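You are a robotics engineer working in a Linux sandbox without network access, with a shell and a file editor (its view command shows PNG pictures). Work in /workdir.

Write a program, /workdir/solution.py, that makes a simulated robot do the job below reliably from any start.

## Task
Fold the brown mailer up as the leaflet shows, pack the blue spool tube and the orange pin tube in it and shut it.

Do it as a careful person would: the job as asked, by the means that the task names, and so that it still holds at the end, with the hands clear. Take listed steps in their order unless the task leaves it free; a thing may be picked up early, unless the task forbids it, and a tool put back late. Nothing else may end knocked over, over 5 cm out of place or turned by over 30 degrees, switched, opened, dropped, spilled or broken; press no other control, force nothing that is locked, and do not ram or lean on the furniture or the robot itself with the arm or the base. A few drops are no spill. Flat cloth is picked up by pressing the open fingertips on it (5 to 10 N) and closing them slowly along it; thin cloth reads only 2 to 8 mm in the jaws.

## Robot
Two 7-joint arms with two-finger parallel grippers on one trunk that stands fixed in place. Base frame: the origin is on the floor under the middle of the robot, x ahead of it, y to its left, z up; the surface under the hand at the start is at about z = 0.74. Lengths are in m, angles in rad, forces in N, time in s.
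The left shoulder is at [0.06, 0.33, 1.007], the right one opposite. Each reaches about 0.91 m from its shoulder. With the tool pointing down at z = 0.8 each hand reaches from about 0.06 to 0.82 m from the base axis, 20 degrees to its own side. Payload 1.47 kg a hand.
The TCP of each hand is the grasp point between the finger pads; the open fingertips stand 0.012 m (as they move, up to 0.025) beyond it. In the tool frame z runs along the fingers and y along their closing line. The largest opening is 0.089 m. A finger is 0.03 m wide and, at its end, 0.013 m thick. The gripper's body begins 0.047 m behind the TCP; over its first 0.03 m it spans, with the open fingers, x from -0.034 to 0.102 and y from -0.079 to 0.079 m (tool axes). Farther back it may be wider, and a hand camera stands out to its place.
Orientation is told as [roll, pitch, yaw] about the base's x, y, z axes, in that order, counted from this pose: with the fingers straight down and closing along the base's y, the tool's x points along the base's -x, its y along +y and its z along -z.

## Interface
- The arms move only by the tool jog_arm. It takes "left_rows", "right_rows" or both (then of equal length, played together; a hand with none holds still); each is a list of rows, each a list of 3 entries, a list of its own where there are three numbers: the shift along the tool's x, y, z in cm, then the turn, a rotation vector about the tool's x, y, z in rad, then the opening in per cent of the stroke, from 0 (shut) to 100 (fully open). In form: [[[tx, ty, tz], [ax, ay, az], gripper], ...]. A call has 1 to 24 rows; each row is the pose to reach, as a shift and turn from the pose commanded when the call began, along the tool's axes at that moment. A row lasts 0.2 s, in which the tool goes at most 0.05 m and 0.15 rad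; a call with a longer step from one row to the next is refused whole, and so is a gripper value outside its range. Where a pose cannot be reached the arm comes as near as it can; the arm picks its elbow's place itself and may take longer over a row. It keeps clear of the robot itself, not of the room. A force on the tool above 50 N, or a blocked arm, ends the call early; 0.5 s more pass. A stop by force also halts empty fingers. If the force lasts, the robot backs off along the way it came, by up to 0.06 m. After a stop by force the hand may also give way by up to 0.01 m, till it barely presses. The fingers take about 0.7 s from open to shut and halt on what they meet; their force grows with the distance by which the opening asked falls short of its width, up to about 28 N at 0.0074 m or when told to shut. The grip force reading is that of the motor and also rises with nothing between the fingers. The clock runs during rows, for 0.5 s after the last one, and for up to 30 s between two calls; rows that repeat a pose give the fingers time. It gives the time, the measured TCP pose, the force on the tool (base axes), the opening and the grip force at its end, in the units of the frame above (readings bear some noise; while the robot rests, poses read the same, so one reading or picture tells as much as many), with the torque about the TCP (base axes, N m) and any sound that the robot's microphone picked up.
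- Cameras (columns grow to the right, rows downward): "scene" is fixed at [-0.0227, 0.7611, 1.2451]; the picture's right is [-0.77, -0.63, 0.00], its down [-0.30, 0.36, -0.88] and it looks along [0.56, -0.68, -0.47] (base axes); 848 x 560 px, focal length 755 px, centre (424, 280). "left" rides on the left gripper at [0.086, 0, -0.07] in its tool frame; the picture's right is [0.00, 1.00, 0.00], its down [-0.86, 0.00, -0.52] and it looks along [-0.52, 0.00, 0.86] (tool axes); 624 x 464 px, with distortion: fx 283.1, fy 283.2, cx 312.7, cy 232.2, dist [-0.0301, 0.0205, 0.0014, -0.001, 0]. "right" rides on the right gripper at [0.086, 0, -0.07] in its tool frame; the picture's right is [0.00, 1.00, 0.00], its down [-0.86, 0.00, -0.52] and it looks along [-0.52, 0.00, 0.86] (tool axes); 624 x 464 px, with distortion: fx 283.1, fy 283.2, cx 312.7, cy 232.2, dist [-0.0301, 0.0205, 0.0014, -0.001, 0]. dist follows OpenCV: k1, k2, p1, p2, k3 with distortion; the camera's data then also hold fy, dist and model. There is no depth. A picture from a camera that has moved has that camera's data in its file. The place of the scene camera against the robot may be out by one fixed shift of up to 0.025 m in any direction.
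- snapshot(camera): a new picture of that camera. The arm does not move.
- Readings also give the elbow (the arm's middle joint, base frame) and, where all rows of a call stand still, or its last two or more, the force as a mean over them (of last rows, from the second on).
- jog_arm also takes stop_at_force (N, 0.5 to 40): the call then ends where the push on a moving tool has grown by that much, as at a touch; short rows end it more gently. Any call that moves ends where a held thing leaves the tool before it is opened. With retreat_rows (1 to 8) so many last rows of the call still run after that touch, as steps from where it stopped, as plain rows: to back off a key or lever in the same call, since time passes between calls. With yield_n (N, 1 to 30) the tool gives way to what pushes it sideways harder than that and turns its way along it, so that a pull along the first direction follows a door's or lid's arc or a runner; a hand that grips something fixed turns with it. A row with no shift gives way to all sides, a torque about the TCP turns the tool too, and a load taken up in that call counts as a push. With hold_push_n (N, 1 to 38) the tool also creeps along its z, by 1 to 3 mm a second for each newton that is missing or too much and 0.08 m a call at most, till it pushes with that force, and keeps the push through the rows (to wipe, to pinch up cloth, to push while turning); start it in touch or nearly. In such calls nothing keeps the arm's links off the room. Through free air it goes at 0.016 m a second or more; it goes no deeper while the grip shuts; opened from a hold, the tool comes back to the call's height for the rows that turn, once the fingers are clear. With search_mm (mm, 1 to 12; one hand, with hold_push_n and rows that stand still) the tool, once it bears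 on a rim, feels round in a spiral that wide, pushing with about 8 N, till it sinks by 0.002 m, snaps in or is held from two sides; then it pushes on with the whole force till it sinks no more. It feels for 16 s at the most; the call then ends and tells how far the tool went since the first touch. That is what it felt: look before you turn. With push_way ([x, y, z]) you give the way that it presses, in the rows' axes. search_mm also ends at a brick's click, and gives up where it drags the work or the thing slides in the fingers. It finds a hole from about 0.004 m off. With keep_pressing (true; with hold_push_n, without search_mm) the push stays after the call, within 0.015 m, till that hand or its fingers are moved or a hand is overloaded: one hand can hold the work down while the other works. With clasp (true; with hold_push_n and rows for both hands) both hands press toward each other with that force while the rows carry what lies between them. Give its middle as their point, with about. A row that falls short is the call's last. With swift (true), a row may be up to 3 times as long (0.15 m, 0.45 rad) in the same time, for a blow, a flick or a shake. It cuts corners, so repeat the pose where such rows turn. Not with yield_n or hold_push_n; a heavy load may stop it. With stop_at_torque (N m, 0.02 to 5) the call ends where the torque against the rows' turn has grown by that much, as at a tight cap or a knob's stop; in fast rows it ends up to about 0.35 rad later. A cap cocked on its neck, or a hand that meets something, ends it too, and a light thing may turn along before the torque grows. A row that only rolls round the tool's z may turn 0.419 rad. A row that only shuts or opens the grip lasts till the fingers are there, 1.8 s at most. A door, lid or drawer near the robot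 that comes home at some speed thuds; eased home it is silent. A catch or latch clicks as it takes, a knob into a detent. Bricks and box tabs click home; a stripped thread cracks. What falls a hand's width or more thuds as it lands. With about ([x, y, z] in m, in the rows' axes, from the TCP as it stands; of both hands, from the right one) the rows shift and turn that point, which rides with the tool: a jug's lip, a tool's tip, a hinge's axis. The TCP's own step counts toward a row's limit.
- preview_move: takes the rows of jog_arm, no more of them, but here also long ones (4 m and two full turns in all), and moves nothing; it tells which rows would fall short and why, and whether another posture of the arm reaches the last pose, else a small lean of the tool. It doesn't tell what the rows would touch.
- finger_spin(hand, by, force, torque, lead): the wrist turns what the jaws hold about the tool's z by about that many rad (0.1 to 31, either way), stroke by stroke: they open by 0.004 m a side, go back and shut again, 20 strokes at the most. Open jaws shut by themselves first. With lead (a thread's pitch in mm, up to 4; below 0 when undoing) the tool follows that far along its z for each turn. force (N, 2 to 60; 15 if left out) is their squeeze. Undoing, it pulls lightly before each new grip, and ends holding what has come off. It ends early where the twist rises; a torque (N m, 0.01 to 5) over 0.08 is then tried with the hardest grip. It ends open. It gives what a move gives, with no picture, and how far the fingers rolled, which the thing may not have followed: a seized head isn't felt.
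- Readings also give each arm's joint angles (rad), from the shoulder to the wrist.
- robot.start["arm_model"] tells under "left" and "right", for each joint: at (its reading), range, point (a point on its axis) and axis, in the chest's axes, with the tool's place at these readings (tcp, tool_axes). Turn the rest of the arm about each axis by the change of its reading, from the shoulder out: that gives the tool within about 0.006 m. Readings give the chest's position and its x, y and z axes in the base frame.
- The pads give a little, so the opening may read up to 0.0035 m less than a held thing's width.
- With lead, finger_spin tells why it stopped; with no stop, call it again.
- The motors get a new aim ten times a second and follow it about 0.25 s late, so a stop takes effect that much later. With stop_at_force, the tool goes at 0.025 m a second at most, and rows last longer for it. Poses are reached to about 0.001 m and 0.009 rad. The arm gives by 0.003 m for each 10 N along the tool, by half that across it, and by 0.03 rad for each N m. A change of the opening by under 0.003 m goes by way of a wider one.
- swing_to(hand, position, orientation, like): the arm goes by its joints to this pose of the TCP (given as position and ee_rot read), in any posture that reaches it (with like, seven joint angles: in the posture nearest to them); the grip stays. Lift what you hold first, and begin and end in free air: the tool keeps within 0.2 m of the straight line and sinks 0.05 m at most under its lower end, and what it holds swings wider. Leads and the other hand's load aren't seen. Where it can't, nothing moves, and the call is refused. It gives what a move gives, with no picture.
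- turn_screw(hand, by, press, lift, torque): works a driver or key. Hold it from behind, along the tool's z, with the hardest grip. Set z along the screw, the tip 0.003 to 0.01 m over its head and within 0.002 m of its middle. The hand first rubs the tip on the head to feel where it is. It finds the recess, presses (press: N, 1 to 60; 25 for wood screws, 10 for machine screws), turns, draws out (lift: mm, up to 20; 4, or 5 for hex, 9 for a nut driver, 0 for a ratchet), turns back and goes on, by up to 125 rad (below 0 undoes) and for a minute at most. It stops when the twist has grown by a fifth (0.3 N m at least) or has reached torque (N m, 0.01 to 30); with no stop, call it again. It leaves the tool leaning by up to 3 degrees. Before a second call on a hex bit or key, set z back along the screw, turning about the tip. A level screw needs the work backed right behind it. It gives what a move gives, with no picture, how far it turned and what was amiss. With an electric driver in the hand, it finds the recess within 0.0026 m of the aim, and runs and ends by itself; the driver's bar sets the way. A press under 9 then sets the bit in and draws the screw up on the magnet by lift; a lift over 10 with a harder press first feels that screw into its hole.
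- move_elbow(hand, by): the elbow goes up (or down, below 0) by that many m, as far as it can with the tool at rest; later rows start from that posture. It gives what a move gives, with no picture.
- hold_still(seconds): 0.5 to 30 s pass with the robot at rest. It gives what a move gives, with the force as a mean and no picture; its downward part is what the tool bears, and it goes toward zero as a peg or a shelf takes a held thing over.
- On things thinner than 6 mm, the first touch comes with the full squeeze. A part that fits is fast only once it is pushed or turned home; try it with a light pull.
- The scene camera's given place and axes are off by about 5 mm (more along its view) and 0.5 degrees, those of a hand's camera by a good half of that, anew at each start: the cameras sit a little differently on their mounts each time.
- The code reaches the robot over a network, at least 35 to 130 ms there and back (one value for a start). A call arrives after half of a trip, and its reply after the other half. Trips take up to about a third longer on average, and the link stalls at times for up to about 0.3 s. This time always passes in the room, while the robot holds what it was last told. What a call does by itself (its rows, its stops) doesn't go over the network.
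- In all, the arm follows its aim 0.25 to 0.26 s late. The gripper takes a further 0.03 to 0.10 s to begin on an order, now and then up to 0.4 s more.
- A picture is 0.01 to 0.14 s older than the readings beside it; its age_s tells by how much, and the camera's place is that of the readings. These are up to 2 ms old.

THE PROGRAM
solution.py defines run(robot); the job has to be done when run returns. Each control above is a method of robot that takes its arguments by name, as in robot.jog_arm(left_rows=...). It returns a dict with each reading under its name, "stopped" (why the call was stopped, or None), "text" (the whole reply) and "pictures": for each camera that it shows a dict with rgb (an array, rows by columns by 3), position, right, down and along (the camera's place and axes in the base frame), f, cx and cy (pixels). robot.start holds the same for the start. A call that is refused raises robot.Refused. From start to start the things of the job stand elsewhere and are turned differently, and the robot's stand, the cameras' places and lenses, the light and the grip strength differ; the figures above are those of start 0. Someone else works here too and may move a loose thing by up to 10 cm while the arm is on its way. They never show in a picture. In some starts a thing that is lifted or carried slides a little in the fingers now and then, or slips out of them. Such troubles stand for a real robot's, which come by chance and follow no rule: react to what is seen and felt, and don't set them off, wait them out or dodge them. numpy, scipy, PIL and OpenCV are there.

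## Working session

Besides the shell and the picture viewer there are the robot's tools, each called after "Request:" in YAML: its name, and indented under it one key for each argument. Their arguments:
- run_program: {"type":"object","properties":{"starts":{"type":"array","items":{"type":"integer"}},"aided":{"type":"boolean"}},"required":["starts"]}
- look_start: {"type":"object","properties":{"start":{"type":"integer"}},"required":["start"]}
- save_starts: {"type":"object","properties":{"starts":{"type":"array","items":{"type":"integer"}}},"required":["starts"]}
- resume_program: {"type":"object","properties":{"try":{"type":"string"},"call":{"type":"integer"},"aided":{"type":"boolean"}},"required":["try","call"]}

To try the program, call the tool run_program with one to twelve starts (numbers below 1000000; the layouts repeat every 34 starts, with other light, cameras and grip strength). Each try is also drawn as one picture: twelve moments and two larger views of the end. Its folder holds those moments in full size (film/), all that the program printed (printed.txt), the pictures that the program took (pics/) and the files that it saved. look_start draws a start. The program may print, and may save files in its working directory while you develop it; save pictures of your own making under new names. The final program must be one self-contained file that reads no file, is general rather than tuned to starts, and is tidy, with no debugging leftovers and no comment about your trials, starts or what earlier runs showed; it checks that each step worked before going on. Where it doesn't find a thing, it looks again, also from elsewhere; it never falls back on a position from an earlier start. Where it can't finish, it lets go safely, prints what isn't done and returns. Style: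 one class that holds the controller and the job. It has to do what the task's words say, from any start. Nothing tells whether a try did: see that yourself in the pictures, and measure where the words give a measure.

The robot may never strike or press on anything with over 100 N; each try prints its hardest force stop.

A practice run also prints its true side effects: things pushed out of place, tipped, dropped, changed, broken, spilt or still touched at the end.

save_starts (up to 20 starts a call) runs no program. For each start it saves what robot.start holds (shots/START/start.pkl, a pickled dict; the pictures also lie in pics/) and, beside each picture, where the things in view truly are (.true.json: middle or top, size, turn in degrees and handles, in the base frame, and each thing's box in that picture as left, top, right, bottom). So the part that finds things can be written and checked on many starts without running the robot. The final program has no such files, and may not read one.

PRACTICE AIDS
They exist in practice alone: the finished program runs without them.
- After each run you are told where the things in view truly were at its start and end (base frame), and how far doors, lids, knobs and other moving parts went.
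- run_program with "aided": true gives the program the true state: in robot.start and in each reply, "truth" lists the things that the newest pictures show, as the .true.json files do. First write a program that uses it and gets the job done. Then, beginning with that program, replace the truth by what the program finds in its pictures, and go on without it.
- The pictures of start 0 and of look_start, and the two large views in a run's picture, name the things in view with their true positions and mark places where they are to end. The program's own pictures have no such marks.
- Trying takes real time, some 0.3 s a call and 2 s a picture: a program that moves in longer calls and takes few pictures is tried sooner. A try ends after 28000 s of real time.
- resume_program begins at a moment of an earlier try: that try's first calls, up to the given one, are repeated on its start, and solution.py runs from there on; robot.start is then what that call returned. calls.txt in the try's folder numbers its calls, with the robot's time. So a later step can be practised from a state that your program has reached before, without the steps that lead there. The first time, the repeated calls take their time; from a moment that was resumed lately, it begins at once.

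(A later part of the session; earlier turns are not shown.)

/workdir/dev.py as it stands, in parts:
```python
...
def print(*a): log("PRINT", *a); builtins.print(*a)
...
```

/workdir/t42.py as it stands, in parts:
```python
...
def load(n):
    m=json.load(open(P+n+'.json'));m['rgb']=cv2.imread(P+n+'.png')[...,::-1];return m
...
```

```bash
cd /workdir; sed -n 1380,1785p solution.py
```

```text
        self.reach(assist=pose((170, -15, 110), (15, 0), 0))
        self.move(behind, raised(hold, 8), hold=1)
        self.move(assist=raised(hold, -6), speed=6, hold=3)
        self.bear_down(self.helper, 15)
        self.move([lift(a) for a in (start, 52, 62, 74, 80, 90, 100, 114) if a >= start], speed=25, hold=1)
        self.move([push(117, 120), push(120, 70)], speed=15, hold=1)
        self.move([push(a, 70) for a in (128, 136, 146, 156)], speed=8, hold=2)
        self.wait(8)
        away = moved(push(92, 150), 0, 30, 10)
        self.move([push(140, 70), push(125, 70), push(112, 80), push(108, 150), push(92, 150), away])
        self.move([moved(away, -90, 0, 30), pose((-215, 60, 170), (0, 0), 90)], raised(hold, 110))
        for side in HANDS:
            self.state[self.panel(f"{side} back ear") + 2] = -13

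    def raise_walls(self):
        self.move(*(opened(self.pose_of(hand), 0) for hand in HANDS))
        self.crease("back", self.crease_back, 46, 25, "right")
        self.crease("front", self.fold_front, 82, 74, "right")
        self.crease("back", self.fold_back, 90, 85, *HANDS)

    def pinching(self):
        return 1 < self.gap(self.helper) < 7

    def hold_front(self):
        """Pinch the front wall with the helping hand and bear down on it; higher up once the box is full.

        A wall that overhangs the table is first slid onto it, so that the mailer does not tip.
        """
        x, z, lean = (30, 36, 5) if min(self.fold(f"{side} outer") for side in HANDS) > 70 else (45, 16, 12)

        def grip(gap=0, y=0):
            return pose((x, y - 51.5, z), (lean, 0), 0, gap)

        def step():
            wide = grip(36, -np.clip(45 * cos(self.fold("front")), -5, 9))
            self.reach(assist=moved(wide, 70, -10, 125 - z))
            self.move(assist=[moved(wide, 15, 0, 90 - z), moved(wide, 13, 0, 75 - z), wide], speed=25, hold=1)
            self.move(assist=[grip(20, -1), grip()], speed=5, hold=3)
            if not self.pinching():
                raise Setback("the fingers missed the wall")
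            if self.state[1] < self.edge + 52:
                self.move(assist=raised(grip(), 2))
                self.state[1] = self.stand[1]
                self.move(assist=raised(grip(), 2), speed=10, hold=1)
            self.move(assist=raised(grip(), -4), speed=6, hold=2)
            self.holder = self.helper

        self.achieve("the front wall cannot be gripped", lambda: self.holder, step,
                     lambda: self.look(self.worker, guesses=({"front": 90}, {})))

    def release_front(self):
        loose = opened(raised(self.pose_of(self.helper), 4), 24)
        self.move(assist=[opened(loose, 0), loose], hold=2)
        over = moved(loose, 0.2 * (78 - loose[2]), 0, 78 - loose[2])
        self.move(assist=[over, pose((130, -70, 115), (5, 0), 0, 24), pose((200, -50, 140), (5, 0), 0)], speed=30)
        self.holder = None

    def slide_to(self, place):
        """Slide the mailer by its held front wall, unless it stands about there."""
        if (abs(self.state[:3] - place) < (25, 15, 6)).all():
            return
        aside, grip = self.pose_of(self.worker), self.pose_of(self.helper)
        self.move(assist=raised(grip, 6))
        self.state[:3] = place
        self.move(aside, raised(grip, 6), speed=12, turn_rate=2.5)
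        self.move(assist=grip, speed=6, hold=1)
        self.look(self.worker)

    # The ears

    def back_ear(self, angle, height, radius, wall=85):
        """A point on the outer face of the back ear, and the normal there."""
        axes = turn_x(wall) @ turn_y(angle)
        return vec(-85, 51.5, HALF) + axes @ vec(-radius, height, -HALF), -axes[:, 2]

    def crease_back_ear(self):
        """Break the back ear's crease from behind, low down, so that the wall does not go with it."""
        def push(angle):
            def at(*values):
                return np.interp(angle, (0, 30, 55, 90, 125), values)

            lean, spin = (at(-36, -42, -36, -40, -44), at(24, 4, -8, -17, -17)), at(186, 212, 205, 180, 180)
            if angle > 40:
                return touching(*self.back_ear(angle, at(0, 0, 16, 23, 26), at(0, 0, 42, 37, 37), at(0, 0, 90, 86, 86)),
                                lean, spin)
            point = self.back_ear(angle, at(17, 16, 16, 0, 0), 43, at(85, 88, 88, 0, 0))[0]
            return pose(point, lean, spin, contact=(FINGER, -12.7, -5))

        behind = moved(push(0), y=12 - 43 * sin(min(0, self.fold("back ear"))))
        self.reach(pose((-230, 20, 130), (-10, 0), 170))
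        self.move([moved(behind, -45, 0, 60), moved(behind, -25, 0, 5), behind], hold=1)
        self.move([push(a) for a in (0, 10, 20, 30, 40, 55, 70, 85, 100, 116)], speed=12, hold=12)
        self.move([push(a) for a in (100, 80, 62)] + [moved(push(62), -30, 0, 30), pose((-200, -10, 125), (-5, 0), 180)])

    def press_back_ear(self):
        """Bend the back ear far over with an upright finger, so that it stays square.

        The hand comes in from the front, where its wrist cannot hook the lid's wing.
        """
        def push(angle):
            return touching(*self.back_ear(angle, 13, 27), (1, np.interp(angle, (66, 120), (-28, -21))), -75)

        start = np.clip(self.fold("back ear") + 4, 66, 80)
        beside = moved(push(start), -33, -15, 2)
        self.reach(pose((-170, -10, 110), (0, -10), -75))
        self.move([moved(beside, -5, -16, 60), beside], hold=1)
        self.move([push(a) for a in (start, start + 8, 90, 110, 130, 145, 158)], speed=12, hold=6)
        self.wait(5)
        self.move([push(130), push(105), push(85), moved(push(85), -10), moved(push(85), -12, -25, 60),
                   pose((-170, -15, 115), (-5, -10), -60)])

    def square_back(self):
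        """Push the back wall by the lid's wing until it is upright, yet leaves the side panel room to pass the wing."""
        def wall():
            return self.fold("back") + max(0, self.fold("lid"))

        def push(y):
            return pose((-122, y, 112), (-22, 0), 0)

        def step():
            start, end = (108, 62) if wall() < 90 else (10, 43)
            self.reach(pose((-190, 10, 120), (-15, 0), 0))
            self.move([moved(push(start), -68, 0, 8), push(start)])
            self.move(push(end), speed=15, hold=3)
            self.move([push((start + end) / 2), moved(push(start), -78, 0, 8), pose((-200, 0, 130), (-15, 0), 0)])

        self.achieve(None, lambda: self.fold("back") >= 85 and wall() < 92.5, step,
                     lambda: self.look(self.worker, guesses=({"back": 88},)), 2)

    def fold_front_ear(self):
        def push(angle):
            axes = turn_z(-angle)
            return touching(vec(-85, -52, 34) + axes @ vec(-30, -HALF, 0), -axes[:, 1],
                            (-14, np.interp(angle, (20, 90), (0, -15))), 175)

        start = np.clip(self.fold("front ear") - 5, 0, 70)
        before = moved(push(start), -14 * sin(start), -14 * cos(start))
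        self.reach(pose((-190, -30, 115), (-10, 0), 175))
        self.move([raised(before, 50), before], hold=1)
        self.move([push(a) for a in (start, 20, 40, 60, 80, 100, 120, 140, 158) if a >= start], speed=15, hold=16)
        self.move([push(a) for a in (135, 110, 85, 70)] + [moved(push(70), -20, -10, 45),
                                                          pose((-190, -30, 115), (-10, 0), 175)])

    # The side walls

    def lift_side(self):
        """Roll the blank on its far side, get a finger under the side panel and crease it."""
        def lift(angle, depth, bite=0):
            axes = turn_y(angle)
            end = vec(-88.3, -22, HALF) + axes @ vec(bite - 123.3, 0, -HALF)
            way = vec(-sin(35), 0, cos(35)) if angle < 55 else -axes[:, 0]
            return pose(end - depth * way, (-35, 0), 0, contact=(FINGER, 0, 0))

        down = self.pose_of(self.helper)
        level = raised(down, 4)
        roll, pivot = (7.5, 88) if self.fold(f"{self.helper} outer") > 45 else (5.3, 212)
        rolled = np.r_[vec(pivot, 0, 0) + turn_y(roll) @ (level[:3] - (pivot, 0, 0)), level[3] + roll, level[4:]]
        under = raised(lift(0, 15, 4), 33)
        self.reach(pose((-220, -10, 110), (-20, 0), 0))
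        self.move([moved(under, -20, 10, 50), moved(under, -25)], [level, rolled], hold=1)
        try:
            self.move(under, speed=8, hold=1)
            self.move([lift(25, 15, 5), lift(35, 15, 5), lift(40, 17, 5)], [(level + rolled) / 2, level, down],
                      speed=8, hold=4)
        except Setback:
            self.move(assist=down, speed=8)
            raise
        self.move([lift(a, 20, 3) for a in (50, 60, 75, 85, 96)], speed=20, hold=10)
        self.move([lift(a, 20) for a in (70, 50, 42)] + [moved(lift(42, 20), -14), moved(lift(42, 20), -16, 0, 70)])

    def roll_side(self):
        """Stand the outer wall up and roll the inner wall over the ears, until both are between the jaws."""
        def along(angle):
            return vec(-cos(angle), 0, sin(angle))

        def behind_end(outer, top, depth=16):
            total = outer + top
            normal = vec(-sin(total), 0, -cos(total))
            spin, gap = np.interp(total, (46, 90, 180), (-52, -62, -82)), np.interp(top, (30, 90), (30, 62))
            end = vec(-88.3, -4, HALF) + 59 * along(outer) + 6.7 * along(outer + top / 2) + 57.6 * along(total)
            if total < 90:
                finger = touching(end + HALF * normal - depth * UP, vec(-1, 0, 0), (0, 0), spin)
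            else:
                finger = touching(end + HALF * normal - depth * along(total), normal, (0, 0), spin)
            return opened(moved(finger, gap / 2 * sin(spin), -gap / 2 * cos(spin)), gap)

        def astride(outer, gap=82):
            return pose(vec(-91, -8, -11) + 61 * along(outer) + gap / 2 * along(168), (-12, 0), -90, gap)

        start = np.clip(self.fold("outer"), 35, 58)
        if self.fold("top") > 30:
            before = moved(astride(start), -8)
            self.reach(raised(before, 90))
            self.move([raised(before, 60), before], speed=12, hold=1)
            self.move([astride(a) for a in (start, 65, 78, 90)] + [astride(90, 56)], speed=8, hold=3)
        else:
            before = moved(behind_end(start, 0, 24), -18)
            self.reach(raised(before, 70))
            self.move([moved(before, -5, 0, 30), before])
            self.move([behind_end(start, 0, 24), behind_end(60, 0, 21), behind_end(75, 0, 18), behind_end(90, 0)],
                      speed=20, hold=3)
            self.move([behind_end(91, top) for top in (15, 30, 45, 60, 75, 90)], speed=10, hold=5)
        self.lock_side()

    def lock_side(self):
        """Squeeze the double wall and push its tab home. The jaws rise as they shut, or the tab sticks on the floor."""
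        def jaws(z, gap, outside=-89.5):
            return pose((outside + gap / 2, -8, z), (0, 0), -90, gap)

        def squeeze(low, high):
            self.move([jaws(low + 1, 32), jaws(low, 26)], speed=4, hold=3)
            self.move([jaws((low + high) / 2, 18), jaws(high, 10), opened(jaws(high, 10), 0)], speed=3, hold=4)
            return 7 < self.gap(self.worker) < 13

        self.move([jaws(44, 54, -93), jaws(27, 43)], speed=8, hold=3)
        if not (squeeze(18, 20) or squeeze(15, 23) or squeeze(14, 26)):
            raise Setback("the double wall does not close")
        self.squeezed = self.side
        self.move(opened(jaws(20, 10), 5.5), hold=4)
        self.move([opened(jaws(z, 10), 5.5) for z in (10, 5)], speed=4, hold=4)
        self.move([opened(jaws(16, 10), 5.5), opened(jaws(16, 10), 24), opened(jaws(76, 10), 24)])
        top = pose((-84, -8, 62), (0, 0), -90)
        self.move([raised(top, 14), raised(top, 8)], hold=2)
        self.move(raised(top, -8), speed=3, hold=3)
        self.move([raised(top, 20), moved(top, -80, 0, 60)])

    def build_side(self, side):
        """Fold in both ears of one side and lock its double wall over them."""
        self.side = side
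        self.hold_front()
        self.slide_to(self.stand)
        self.crease("back ear", self.crease_back_ear, 65, 42)
        self.crease("back ear", self.press_back_ear, 91, 78)
        self.square_back()
        self.crease("front ear", self.fold_front_ear, 91, 78)
        self.crease("outer", self.lift_side, 46, 30)
        self.square_back()
        shapes = [dict(zip(("outer", "top", "inner"), angles)) for angles in ((90, 90, 90), (51, 54, 40), (48, 0, 0))]
        self.achieve(f"the {side} wall does not lock", lambda: self.squeezed == side and self.fold("outer") > 78,
                     self.roll_side, lambda: self.look(self.worker, guesses=shapes))
        for name in ("outer", "top", "inner", "front ear", "back ear"):
            self.state[self.panel(name) + 2] = 90
        if side == "right":
            self.stand = vec(-20, max(490, self.edge + 100), 0)
            self.slide_to(self.stand)
        self.release_front()
        self.look(*HANDS)

    # The lid

    def fold_wing(self):
        """Bend a wing of the upright lid far over, so that it stays square."""
        def push(angle):
            def at(*values):
                return np.interp(angle, (0, 30, 60, 90, 130, 165), values)

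            axes = turn_z(angle)
            point = vec(-77, 51.5, 60.6 + at(47, 47, 50, 51, 51, 50)) + axes @ vec(-at(45, 45, 40, 38, 38, 38), HALF, 0)
            lean, spin = (at(-28, -34, -36, -40, -45, -45), at(18, 4, -6, -12, -18, -24)), at(186, 210, 200, 185, 180, 180)
            if angle <= 30:
                return pose(point, lean, spin, contact=(FINGER, -12.7, -5))
            return touching(point, axes[:, 1], lean, spin)

        behind = moved(push(0), y=14)
        self.reach(pose((-200, 40, 150), (-15, 0), 180))
        self.move([moved(behind, -50, 0, 10), behind], hold=1)
        self.move([push(a) for a in (0, 10, 20, 30, 45, 60, 75, 90, 110, 130, 145, 160)], speed=12, hold=4)
        self.wait(5)
        self.move([push(135), push(110), push(88), moved(push(88), -60, 0, 30), pose((-200, 0, 160), (-10, 0), 180)])

    def crease_flap(self):
        """Pinch the tuck flap from the side and turn it forward: far enough to go in, but still springy."""
        lid = turn_x(self.fold("back") + self.fold("lid") - 90)

        def pinch(angle, gap=0, x=-54):
            point = vec(x, 51.5, 60.6) + lid @ (99.4 * UP + turn_x(angle) @ (31 * UP))
            return pose_from_axes(point, lid @ turn_x(angle) @ turn_y(-75) @ TOOL_DOWN, gap, 180 - 0.85 * angle)

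        start = max(0, self.fold("flap"))
        self.reach(raised(pinch(start, x=-135), 15))
        self.move([pinch(start, 30, -110), pinch(start, 30)], hold=1)
        self.move([pinch(start, 15), pinch(start)], speed=5, hold=3)
        self.move([pinch(a) for a in (start, 15, 30, 45, 60, 75, 90, 108) if a >= start], turn_rate=4, hold=8)
        self.move([pinch(85), pinch(62), pinch(62, 24), pinch(62, 24, -135), pinch(62, 0, -165)])

    def prepare_lid(self, side):
        self.side = side
        self.outlook = pose((-170, 0, 285), (-33, 0), 180)
        self.hold_front()
        self.slide_to(self.stand)
        if side == "left":
            self.crease("flap", self.crease_flap, 58, 48)
        self.crease("wing", self.fold_wing, 92, 80)
        self.release_front()
        self.look(*HANDS)

    def steady_box(self, press):
        """Bear down on the side wall with the helping hand, at the pose press."""
        self.reach(assist=moved(press, 80, 0, 70))
        self.move(assist=[moved(press, 10, 0, 30), raised(press, 5)], hold=1)
        self.move(assist=raised(press, -6), speed=5, hold=3)
        self.bear_down(self.helper, 18)

    def on_flap(self, lid, flap, radius=39):
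        """Open jaws with the front finger on the flap, radius from its crease, and the rear one on the lid."""
        tilt = lid + flap - 90
        lean = (-12, np.interp(tilt, (-55, -5, 48, 85), (14, 4, -12, -19)))
        axes, normal, lid_normal = tool_axes(lean, 180), turn_x(tilt) @ UP, turn_x(lid - 90) @ UP
        inner = normal @ axes[:, 1] > 0
        point = (LID_HINGE + turn_x(lid) @ (99.4 * UP) + turn_x(tilt) @ vec(0, -radius - 7 * inner, HALF)
                 + normal * FINGER * abs(normal @ axes[:, 0]) + 7 * inner * axes[:, 1])
        gap = 56
        if lid > 10:
            gap = (lid_normal @ (LID_HINGE - point) + np.interp(lid, (52, 62), (2, 0))
                   + FINGER * abs(lid_normal @ axes[:, 0])) / (lid_normal @ axes[:, 1])
        return pose(point, lean, 180, gap, (0, -gap / 2, 0))

    def ease(self, way, speed, limit=12):
        """Move the lid on by a way of poses, unless it binds."""
        self.move(way, speed=speed, hold=3)
        if np.linalg.norm(self.force(self.worker)) > limit:
            raise Setback("the lid binds")

    def press_lid(self, start, radius):
        """Push the lid home with the rear finger, radius from its hinge, and keep it there for a while."""
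        def on_lid(lid):
            lean = (-12, np.interp(lid, (75, 82, 90, 94), (-15, -8, -2, 0)))
            lift = HALF + FINGER * abs(turn_x(lid - 90) @ UP @ tool_axes(lean, 180)[:, 0])
            return pose(LID_HINGE + turn_x(lid) @ vec(0, lift, radius), lean, 180, 52, (0, 26, 0))

        if self.pose_of(self.worker)[2] > 125:
            self.move([raised(on_lid(start), 50), raised(on_lid(start), 10)], hold=1)
        self.ease([on_lid(lid) for lid in (start, 82, 90, 94, 97) if lid >= start], 4, 20)
        self.wait(6)
        self.move(raised(on_lid(90), 30), speed=8)

    def tuck_flap(self, lid, flap):
        """Turn the lid down with open jaws: the front finger folds the flap in while the rear one drives the lid."""
        above = self.on_flap(lid, flap)
        self.move([pose((-60, 40, 260), (-10, 0), 180), raised(above, 45), raised(above, 10)], hold=1)
        self.ease([above] + [self.on_flap(lid + 2, a) for a in (70, 80, 92, 106) if a > flap], 8)
        if lid < 48:
            self.ease([self.on_flap(a, 108) for a in (15, 28, 40, 50) if a > lid + 2], 8)
        self.ease(self.on_flap(55, 114, 37), 6)
        self.ease([self.on_flap(59, 114, 36), self.on_flap(63, 114, 34)], 6, 16)
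        last = self.on_flap(74, 103, 18)
        self.ease([self.on_flap(68, 111, 27), last], 6, 16)
        self.press_lid(75, np.linalg.norm((last[:3] + tcp(last)[1][:, 1] * last[6] / 2 - LID_HINGE)[1:]))

    def close_lid(self):
        lid = self.fold("back") + self.fold("lid") - 90
        self.steady_box(pose((97, -8, 65), (20, 0), 0, 40))
        self.reach(pose((-170, 30, 240), (-10, 0), 180))
        try:
            if lid > 66:
                self.press_lid(lid, 70)
            else:
                self.tuck_flap(lid, self.fold("flap"))
        finally:
            loose = opened(raised(self.pose_of(self.worker), 10), OPEN)
            self.move([loose, pose((10, 0, 225), (-12, 0), 180, OPEN)], speed=20)
        self.move(pose((-170, 0, 240), (-20, 0), 180),
                  [raised(self.pose_of(self.helper), 40), pose((190, 0, 200), (10, 0), 0, 40)])

    def shut(self):
        """Shut the lid. Only from low down does a lid that stands just ajar show against the room."""
        def check():
            self.look(*HANDS, guesses=[{"lid": lid, "flap": flap} for lid, flap in shapes])
            if self.fold("lid") > 70:
                self.reach(pose((-190, 0, 135), (-45, 0), 180))
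                self.track([self.view(self.worker)], [{"lid": lid} for lid in (91, 85, 78)])
                self.reach(self.outlook)

        self.side = "left"
        shapes = ((91, 88), (75, 102), (53, 65), (25, 55), (12, 52), (0, 50))
        self.achieve("the lid does not stay shut", lambda: self.fold("back") + self.fold("lid") > 175.5,
                     self.close_lid, check, 4)

    # The job

    def stages(self):
        return [("find the things", self.survey),
                ("lay out the blank", self.lay_out),
                ("raise the front and back walls", self.raise_walls),
                ("lock the left wall", lambda: self.build_side("left")),
                ("lock the right wall", lambda: self.build_side("right")),
                ("pack the blue spool tube", lambda: self.pack(BLUE)),
                ("pack the orange pin tube", lambda: self.pack(BLUE, ORANGE)),
                ("fold the right wing", lambda: self.prepare_lid("right")),
                ("fold the left wing and the flap", lambda: self.prepare_lid("left")),
                ("shut the lid", self.shut)]

    def run(self):
        stages = self.stages()
        for index, (_, stage) in enumerate(stages):
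            try:
                stage()
            except (Unfinished, Setback, self.robot.Refused) as trouble:
                self.back_off(*HANDS)
                print(f"Stopped: {trouble}. Not done: {', '.join(name for name, _ in stages[index:])}.")
                return
        print("The mailer is folded, packed and shut.")


def run(robot):
    MailerJob(robot).run()
```

```bash
cd /workdir; sed -n 1085,1290p solution.py; ls runs/086_start370/pics | grep png | tr '\n' ' '; python3 - <<'E'
import json
print(json.load(open('/workdir/runs/086_start370/pics/'+sorted(__import__('os').listdir('/workdir/runs/086_start370/pics'))[-2])))
E
```

```text
        for hand, spot in zip(HANDS, max(((a, b) for a in spots for b in spots), key=merit)):
            lean = reaching_lean(hand, ends(spot)[0])
            way = [carried(pose((*spot, 3)), place[:2], place[2]) for place in np.linspace(start, goal, 5)]
            ways[hand] = [touching(p[:3], UP, lean, 90 + p[5] - (start[2] + goal[2]) / 2) for p in way]
        self.bring({hand: raised(way[0], 110) for hand, way in ways.items()})
        self.jog({hand: [raised(way[0], 12)] for hand, way in ways.items()}, hold=1)
        self.jog({hand: [raised(way[0], -6)] for hand, way in ways.items()}, speed=6, hold=1)
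        self.jog({hand: [raised(p, -6) for p in way[1:]] for hand, way in ways.items()}, speed=12, turn_rate=3.5, hold=1)
        self.jog({hand: [raised(way[-1], 15), raised(way[-1], 140)] for hand, way in ways.items()})
        self.state[:3] = start + 0.82 * (goal - start)

    def bring(self, poses):
        """Take both hands to room poses side by side, first the one that moves away from the other."""
        order = HANDS if poses["left"][0] < self.aimed["left"][0] else HANDS[::-1]
        for hand in order:
            self.swing(hand, poses[hand])

    def at_home(self, leeway=1):
        return (abs(self.state[:3] - self.home) < leeway * vec(10, 5, 2)).all()

    def lay_out(self):
        """Put the tubes aside and the blank square to the table's edge, with its front wall over it."""
        def step():
            for tube in (BLUE, ORANGE):
                self.park(tube)
            self.drag()

        def check():
            views = [self.view(camera) for camera in CAMERAS]
            try:
                self.track(views, calibrate=True)
            except Setback:
                self.survey()

        for tube in (BLUE, ORANGE):
            self.park(tube)
        self.free_blank()
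        self.achieve("the blank does not slide into place", self.at_home, step, check, 12)
        self.look(*HANDS, calibrate=True)

    # Handling the tubes

    def find_tube(self, tube, views, perched=False):
        """The place of a tube, from these views or else from further ones."""
        sign = np.sign(shoulder(tube.hand)[0])
        for x, y in ((300, 480), (150, 620), (350, 620), (50, 480), (None, None)):
            place = self.tube_in(views, tube, perched)
            if place is not None:
                return place
            if x:
                self.jog({tube.hand: [raised(self.aimed[tube.hand], max(0, 260 - self.aimed[tube.hand][2]))]})
                self.swing(tube.hand, pose((sign * x, y, 290), (0, 0), 90 + 180 * sign))
                views = [self.view(camera) for camera in CAMERAS]
        raise Unfinished(f"the {tube.name} is not to be seen")

    def grip(self, tube, by_ends, gap, back=0):
        """The room pose that takes a tube by its sides or its ends, drawn back by so much along the fingers."""
        place, easy = self.tubes[tube.name], 53 if tube.hand == "left" else 127
        lean = reaching_lean(tube.hand, place)
        spin = easy + wrap(place[2] + 90 * by_ends - easy, 180)
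        axes = tool_axes(lean, spin)
        height = max(10, 6 + FINGER * abs(axes[2, 0]) + (gap / 2 + 7) * abs(axes[2, 1]))
        return pose(np.r_[place[:2], 13] + axes[:, 2] * ((height - 13) / axes[2, 2] - back), lean, spin, gap)

    def elbow_room(self, tube, by_ends):
        """How far the mailer stays from the hand that would take a tube."""
        edges = on_panels(panel_frames(self.state), MODEL.edge_panel, MODEL.edge)
        return min(clearance(self.grip(tube, by_ends, OPEN, back), edges[edges[:, 2] > 10]) for back in (0, 50, 100))

    def pick(self, tube, by_ends):
        """Take a tube from the table by its sides or its ends, and lift it. Gives the pose of the grip."""
        hand, width, wide = (tube.hand, tube.length, OPEN) if by_ends else (tube.hand, TUBE_WIDTH, 55)

        def above(distance):
            return self.grip(tube, by_ends, wide, distance)

        for distance in (120, 55, 55, 55):
            before = self.tubes[tube.name]
            if distance > 100 or np.linalg.norm((above(distance) - self.aimed[hand])[:6]) > 90:
                self.swing(hand, above(120))
            self.jog({hand: [above(distance)]}, hold=1)
            self.tubes[tube.name] = self.find_tube(tube, [self.view(hand)])
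            if self.fold("back") > 60 and self.elbow_room(tube, by_ends) < 5:
                raise Setback("the box is in the way")
            if distance < 100 and np.linalg.norm(self.tubes[tube.name][:2] - before[:2]) < 6:
                break
        self.jog({hand: [above(26)]}, hold=1)
        self.jog({hand: [above(0)]}, stop_at_force=8)
        self.jog({hand: [self.grip(tube, by_ends, width - 8)]}, speed=4, hold=4)
        if abs(self.gap(hand) - width) > 4:
            raise Setback("the grip missed")
        held = self.aimed[hand]
        self.jog({hand: [raised(held, 65)]}, speed=20)
        return held

    def carry(self, tube, way, speed):
        """Take a held tube along a way of room poses."""
        self.jog({tube.hand: way}, speed=speed, hold=1)
        if self.gap(tube.hand) < way[-1][6] + 3:
            raise Setback("the tube slipped out")

    def set_down(self, tube, way, down, gap):
        """Lower a held tube along a way of room poses until it is down, and open to gap."""
        hand = tube.hand
        self.carry(tube, way, 20)
        if self.touch(hand, down, 10) > 15:
            raise Setback("something is under the tube")
        self.jog({hand: [opened(self.aimed[hand], gap)]}, hold=3)

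    def in_box(self, tube):
        """Points on a tube's edges, in the mailer's frame."""
        return (tube_points(tube, self.tubes[tube.name]) - np.r_[self.state[:2], 0]) @ turn_z(self.state[2])

    def inside(self, tube):
        return (abs(self.in_box(tube).mean(0)[:2]) < (95, 58)).all()

    def berth(self, tube):
        """The y at which a tube is to lie across the box: the blue one behind, the orange one before it."""
        return 11 if tube is BLUE else np.clip(self.in_box(BLUE)[:, 1].min() - 22, -27, -22)

    def stowed(self, tube):
        """Whether a tube leaves room for the lid, its wings and its flap, and for the tube that is to follow."""
        points = self.in_box(tube)
        front = -13 if tube is BLUE and not self.inside(ORANGE) else -43
        return ((-73, front, -20) < points).all() and (points < (73, 58, 58)).all()

    def lay_in(self, tube):
        """Carry a tube from the table into the box."""
        gap, y = self.pick(tube, by_ends=tube is ORANGE)[6], self.berth(tube)
        self.track([self.view(self.helper), self.view("scene")])
        if tube is BLUE:
            lean, spin, wide = (0, -24), 0, 33
            way = [(-245, 15, 80), (-165, -8, 100), (0, -17, 100), (0, -7, 70), (0, 6, 40), (0, y, 27)]
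        else:
            lean, spin, wide = (0, -4), -90, OPEN
            way = [(-245, 5, 80), (-185, -22, 95), (0, y - 4, 95), (0, y - 3, 70), (0, y, 28), (0, y, 14)]
        way = [self.in_room(pose(point, lean, spin, gap)) for point in way]
        self.swing(tube.hand, way[0])
        self.carry(tube, way[1:3], 40)
        self.set_down(tube, way[3:5], way[5], wide)
        self.jog({tube.hand: [opened(p, wide) for p in way[3:1:-1]]}, speed=20)
        self.move(pose((-190, -40, 150), (0, 0), spin, wide))

    def make_room(self, tube):
        """Slide the box away from a tube that lies too close to it to be taken."""
        x = self.tubes[tube.name][0]
        self.side = "left" if x < self.stand[0] else "right"
        self.hold_front()
        try:
            self.slide_to(vec(x + 250 * np.sign(self.stand[0] - x), self.stand[1], 0))
        finally:
            self.release_front()

    def work_in_box(self, x, *points):
        """Steady the box and bring the hand of the side on which x lies. Gives points as that hand has them."""
        self.side = "left" if x < 0 else "right"
        self.steady_box(pose((92, -36, 63), (28, -8), 0))
        self.reach(pose((-190, -30, 150), (-8, 0), -75))
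        return [p * (1 if x < 0 else -1, 1, 1) for p in points]

    def leave_box(self):
        self.move(raised(self.pose_of(self.worker), 80), speed=20)
        self.move(pose((-190, -30, 150), (-8, 0), -75), [raised(self.pose_of(self.helper), 40), pose((200, -40, 150))])

    def topple(self, tube):
        """Sweep a finger over the walls, to tip in a tube that stands upright or leans on one of them."""
        points = self.in_box(tube)
        high, foot = points[points[:, 2] > 60], points[points[:, 2].argsort()[:4]].mean(0)
        outmost = high[abs(high[:, 0]).argmax(), 0]
        high, = self.work_in_box(outmost if abs(outmost) > 80 else foot[0], high)
        first = high[high[:, 0] < high[:, 0].min() + 30].mean(0)
        y = np.clip(first[1], -36, 25)
        start = pose((high[:, 0].min() - 28, y, 66), (-10, -np.clip(0.55 * (y + 26), 0, 30)), -75)
        self.move([raised(start, 75), start], hold=1)
        self.move(moved(start, np.clip(first[0] + 20, -52, 20) - start[0]), speed=8, hold=1)
        self.leave_box()

    def settle(self, tube):
        """Slide a tube that lies amiss in the box toward its berth, under a finger near one of its ends."""
        def finger(x, y, z):
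            lean = np.interp(x, (-68, -48), (16, -6)), -np.clip(0.55 * (y + 26), 0, 30)
            return touching((x, y, z), UP, lean, -75)

        axis = self.in_box(tube).reshape(5, 4, 3).mean(1)
        spots = axis[1::2][axis[1::2, 0].argsort()]
        goals = corners((-tube.length / 4, tube.length / 4), (self.berth(tube),), (16,))
        index = (np.linalg.norm((goals - spots)[:, :2], axis=1) - 2 * spots[:, 2]).argmax()
        if abs(spots[1, 1] - spots[0, 1]) > spots[1, 0] - spots[0, 0]:
            index = abs(goals - spots)[:, 1].argmin()
            goals[index, 0] = axis[2, 0] - 50 * np.sign(axis[2, 0])
        spot, goal = self.work_in_box(spots[index, 0] + goals[index, 0], spots[index], goals[index])
        x, y = np.clip(spot[:2], (-66, -29), (15, 28))
        self.move([finger(-55, y, 130), finger(x, y, 105), finger(x, y, 78)], hold=1)
        self.touch(self.worker, self.in_room(finger(x, y, 22)), 5)
        self.bear_down(self.helper, 18)
        self.bear_down(self.worker, 8)
        end = np.clip((x, y) + 1.15 * (goal - spot)[:2], (-66, -31), (15, 28))
        self.move(self.pose_of(self.worker) + finger(*end, 0) - finger(x, y, 0), speed=4, hold=2)
        self.leave_box()

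    def pack(self, *tubes):
        """Get tubes into the box from wherever they lie."""
        def step():
            tube = max((tube for tube in tubes if not self.stowed(tube)),
                       key=lambda tube: (self.inside(tube), tube is ORANGE))
            self.side = tube.hand
000_left.png 000_right.png 000_scene.png 003_left.png 004_right.png 005_scene.png 009_left.png 010_right.png 011_scene.png 014_left.png 017_left.png 029_left.png 033_right.png 035_right.png 048_right.png 057_left.png 058_right.png 059_scene.png 068_left.png 069_right.png 070_scene.png 078_left.png 079_right.png 080_scene.png 084_left.png 085_right.png 086_scene.png 106_right.png 107_scene.png 118_right.png 119_scene.png 137_left.png 138_right.png 139_scene.png 148_left.png 149_scene.png 157_left.png 158_scene.png 166_left.png 167_scene.png 173_left.png 174_scene.png 182_left.png 183_scene.png 192_left.png 193_scene.png 209_left.png 210_scene.png 214_left.png 215_right.png 216_scene.png 222_right.png 223_scene.png 231_right.png 232_scene.png 239_right.png 240_scene.png 246_right.png 247_scene.png 254_right.png 255_scene.png 263_right.png 264_scene.png 280_right.png 281_scene.png 285_right.png 286_scene.png 290_left.png 291_right.png 292_scene.png 295_left.png 297_left.png 302_right.png 303_scene.png 312_left.png 313_right.png 314_scene.png 316_left.png 317_right.png 321_right.png 323_right.png 328_left.png 329_scene.png 338_left.png 339_right.png 340_scene.png 342_left.png 343_right.png 350_right.png 351_scene.png 359_right.png 360_scene.png 364_left.png 365_right.png 366_scene.png 371_left.png 372_scene.png 380_left.png 381_scene.png 389_left.png 390_scene.png 394_left.png 395_right.png 396_scene.png 419_left.png 420_right.png 421_scene.png 423_left.png {'position': [0.4784, 0.3413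, 0.8797], 'right': [0.9987, 0.0518, -0.0035], 'down': [0.0159, -0.2405, 0.9705], 'along': [0.0494, -0.9693, -0.2411], 'f': 283.1, 'cx': 312.7, 'cy': 232.2, 'fy': 283.2, 'dist': [-0.0301, 0.0205, 0.0014, -0.001, 0], 'model': 'radial', 'age_s': 0.043}
```

```bash
cd /workdir; cat > v86.py <<'E'
import os,glob,cv2,numpy as np
def sheet(tiles,name,cols=4):
    rows=[np.hstack(tiles[i:i+cols]) for i in range(0,len(tiles),cols)]
    cv2.imwrite(name,np.vstack(rows))
A=[];B=[]
for s in range(370,382):
    d=f'runs/086_start{s}/pics/'
    L=sorted(glob.glob(d+'*_right.png'),key=lambda p:int(os.path.basename(p).split('_')[0]))
    S=sorted(glob.glob(d+'*_scene.png'),key=lambda p:int(os.path.basename(p).split('_')[0]))
    a=cv2.resize(cv2.imread(L[-2])[40:400,90:540],(400,320)); cv2.putText(a,f'{s} {os.path.basename(L[-2])}',(5,20),0,.6,(0,0,255),2);A.append(a)
    f=sorted(glob.glob(f'runs/086_start{s}/film/*.png'))[-1]
    b=cv2.resize(cv2.imread(f),(400,280)); cv2.putText(b,f'{s}',(5,20),0,.6,(0,0,255),2);B.append(b)
sheet(A,'view/p86.png');sheet(B,'view/e86.png')
E
python3 v86.py
python3 - <<'E'
import glob,os,re
# picture sequence during the packing phase: number of single-camera looks (each pick uses 2-4)
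for run,rng in (('085',range(358,370)),('086',range(370,382))):
    for s in rng:
        P=sorted((int(os.path.basename(p).split('_')[0]),os.path.basename(p).split('_')[1][0]) for p in glob.glob(f'/workdir/runs/{run}_start{s}/pics/*.png'))
        out='';last=-5
        for n,c in P:
            out+=('' if n-last<=1 else ' ')+c;last=n
        print(s,out)
E
```

```text
358  lrs lrs lrs l l l r r r lr s lrs lrs lrs lrs rs rs lrs ls ls ls ls ls ls ls ls ls ls ls lrs rs rs rs rs rs rs rs rs lrs l l rs lrs lr r r ls lrs lr rs rs lrs ls ls ls lrs lrs l
359  lrs lrs lrs l l l r r r lrs lrs lr s lrs lrs rs rs lrs ls ls ls ls ls ls ls ls lrs rs rs rs rs rs rs rs rs lrs l l rs lrs lr r r ls lrs lr rs rs lrs ls ls ls lrs lrs l
360  lrs lrs lrs l l l r r r lrs lrs lrs rs rs lrs ls ls ls ls ls ls ls lrs rs rs rs rs rs rs rs lrs l l rs lrs lr r r ls lrs lr rs rs lrs ls ls ls lrs lrs l
361  lrs lrs lr s l l l r r r lrs lrs lrs rs rs lrs ls ls ls ls ls ls ls lrs rs rs rs rs rs rs rs lrs l l rs lrs lr r r ls lrs lr rs rs lrs ls ls ls lrs lrs l
362  lrs lrs lrs l l l r r r lrs lrs lrs lrs lrs lrs lrs lrs lrs lrs lrs lrs lrs lrs lrs lrs lrs lrs lrs lrs lrs lrs lrs lrs lrs lrs lrs lrs lrs lrs lrs lrs rs rs lrs ls ls ls ls ls ls ls ls ls lrs rs rs rs rs rs rs rs rs lrs l l rs lrs lr r r ls lrs lr rs rs lrs ls ls ls lrs lrs l
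363  lrs lrs lrs l l l r r r lrs lrs lrs lrs rs rs lrs ls ls ls ls ls ls ls lrs rs rs rs rs rs rs rs lrs l l rs lrs lr r r ls lrs lr rs rs lrs ls ls ls lrs lrs l
364  lrs lrs lrs l l l r r r lrs lrs lrs rs rs lrs ls ls ls ls ls ls ls lrs rs rs rs rs rs rs rs lrs l l rs lrs lr r r ls lrs lr rs rs lrs ls ls ls lrs lrs l
365  lrs lrs lrs l l l r r r lrs lrs lrs rs rs lrs ls ls ls ls ls ls ls ls lrs rs rs rs rs rs rs rs lrs l l rs lrs lr l l rs lrs lr r r ls lrs lr rs rs lrs ls ls ls lrs lrs l
366  lrs lrs lrs l l l lrs lr s lrs rs rs lrs ls ls ls ls ls ls ls ls lrs rs rs rs rs rs rs rs lrs l l rs lrs lr l l rs lrs lr l l rs lrs lr r r ls lrs lr rs rs lrs ls ls ls lrs lrs lrs l
367  lrs lrs lrs l l l r r r lrs lrs lrs rs rs lrs ls ls ls ls ls ls ls ls ls ls ls lrs rs rs rs rs rs rs rs rs lrs l l rs lrs lr r r ls lrs lr rs rs lrs ls ls ls lrs lrs l
368  lrs lrs lrs l l l r r r lr s lrs lrs rs rs lrs ls ls ls ls ls ls ls ls lrs rs rs rs rs rs rs rs rs lrs l l rs lrs lr r r ls lrs lr rs rs lrs ls ls ls lrs lrs l
369  lrs lrs lrs l l l r r r lrs lrs lrs lrs rs rs lrs ls ls ls ls ls ls ls ls lrs rs rs rs rs rs rs rs lrs l l rs lrs lr r r ls lrs lr rs rs lrs ls ls ls lrs lrs l
370  lrs lrs lrs l l l r r r lrs lrs lrs lrs rs rs lrs ls ls ls ls ls ls ls lrs rs rs rs rs rs rs rs rs lrs l l rs lrs lr r r ls lrs lr rs rs lrs ls ls ls lrs lrs l
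371  lrs lrs lrs l l l lrs lrs lr s lrs rs rs lrs ls ls ls ls ls ls ls ls lrs rs rs rs rs rs rs rs lrs l l rs lrs lr r r ls lrs lr rs rs lrs ls ls ls lrs lrs l
372  lrs lrs lrs l l l r r r lrs lrs lrs lrs lr s lrs lrs rs rs lrs ls ls ls ls ls ls ls ls ls ls ls lrs rs rs rs rs rs rs rs rs lrs l l rs lrs lr r r ls lrs lr rs rs lrs ls ls ls lrs lrs l
373  lrs lrs lrs l l l lrs lrs lrs rs rs lrs ls ls ls ls ls ls ls lrs rs rs rs rs rs rs rs lrs l l rs lrs lr r r ls lrs lr rs rs lrs ls ls ls lrs lrs l
374  lrs lrs lrs l l l r r r lrs lr s lrs lrs lrs lrs lrs lrs lrs lrs lrs lrs rs rs lrs ls ls ls ls ls ls ls ls ls lrs rs rs rs rs rs rs rs lrs l l rs lrs lr r r ls lrs lr rs rs lrs ls ls ls lrs lrs l
375  lrs lrs lrs l l l l r r r lrs lrs lrs rs rs lrs ls ls ls ls ls ls ls ls lrs rs rs rs rs rs rs rs lrs l l rs lrs lr r r ls lrs lr rs rs lrs ls ls ls lrs lrs l
376  lrs lrs lrs l l l r r r lrs lrs lrs rs rs lrs ls ls ls ls ls ls ls lrs rs rs rs rs rs rs rs rs lrs l l rs lrs lr r r ls lrs lr rs rs lrs ls ls ls lrs lrs l
377  lrs lrs lrs l l l r r r r r r lrs lrs lrs lrs rs rs lrs ls ls ls ls ls ls ls ls lrs rs rs rs rs rs rs rs lrs l l rs lrs lr r r ls lrs lr rs rs lrs ls ls ls lrs lrs l
378  lrs lrs lrs r r r lrs lrs lrs lrs lrs rs rs lrs ls ls ls ls ls ls ls ls lrs rs rs rs rs rs rs rs rs lrs l l rs lrs lr r r ls lrs lr rs rs lrs ls ls ls lrs lrs l
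379  lrs lrs lrs r r r lrs lrs lrs lrs lrs rs rs lrs ls ls ls ls ls ls ls ls lrs rs rs rs rs rs rs rs lrs l l l l rs lrs lr r r ls lrs lr rs rs lrs ls ls ls lrs lrs l
380  lrs lrs lrs l l l r r r lrs lrs lrs rs rs lrs ls ls ls ls ls ls ls lrs rs rs r s rs rs rs rs lrs l l rs lrs lr r r ls lrs lr rs rs lrs ls ls ls lrs lrs l
381  lrs lrs lrs l l l r r r lrs lrs lrs lrs rs rs lrs ls ls ls ls ls ls ls ls lrs rs rs rs rs rs rs rs lrs l l rs lrs lr r r ls lrs lr rs rs lrs ls ls ls ls lrs lrs l
```

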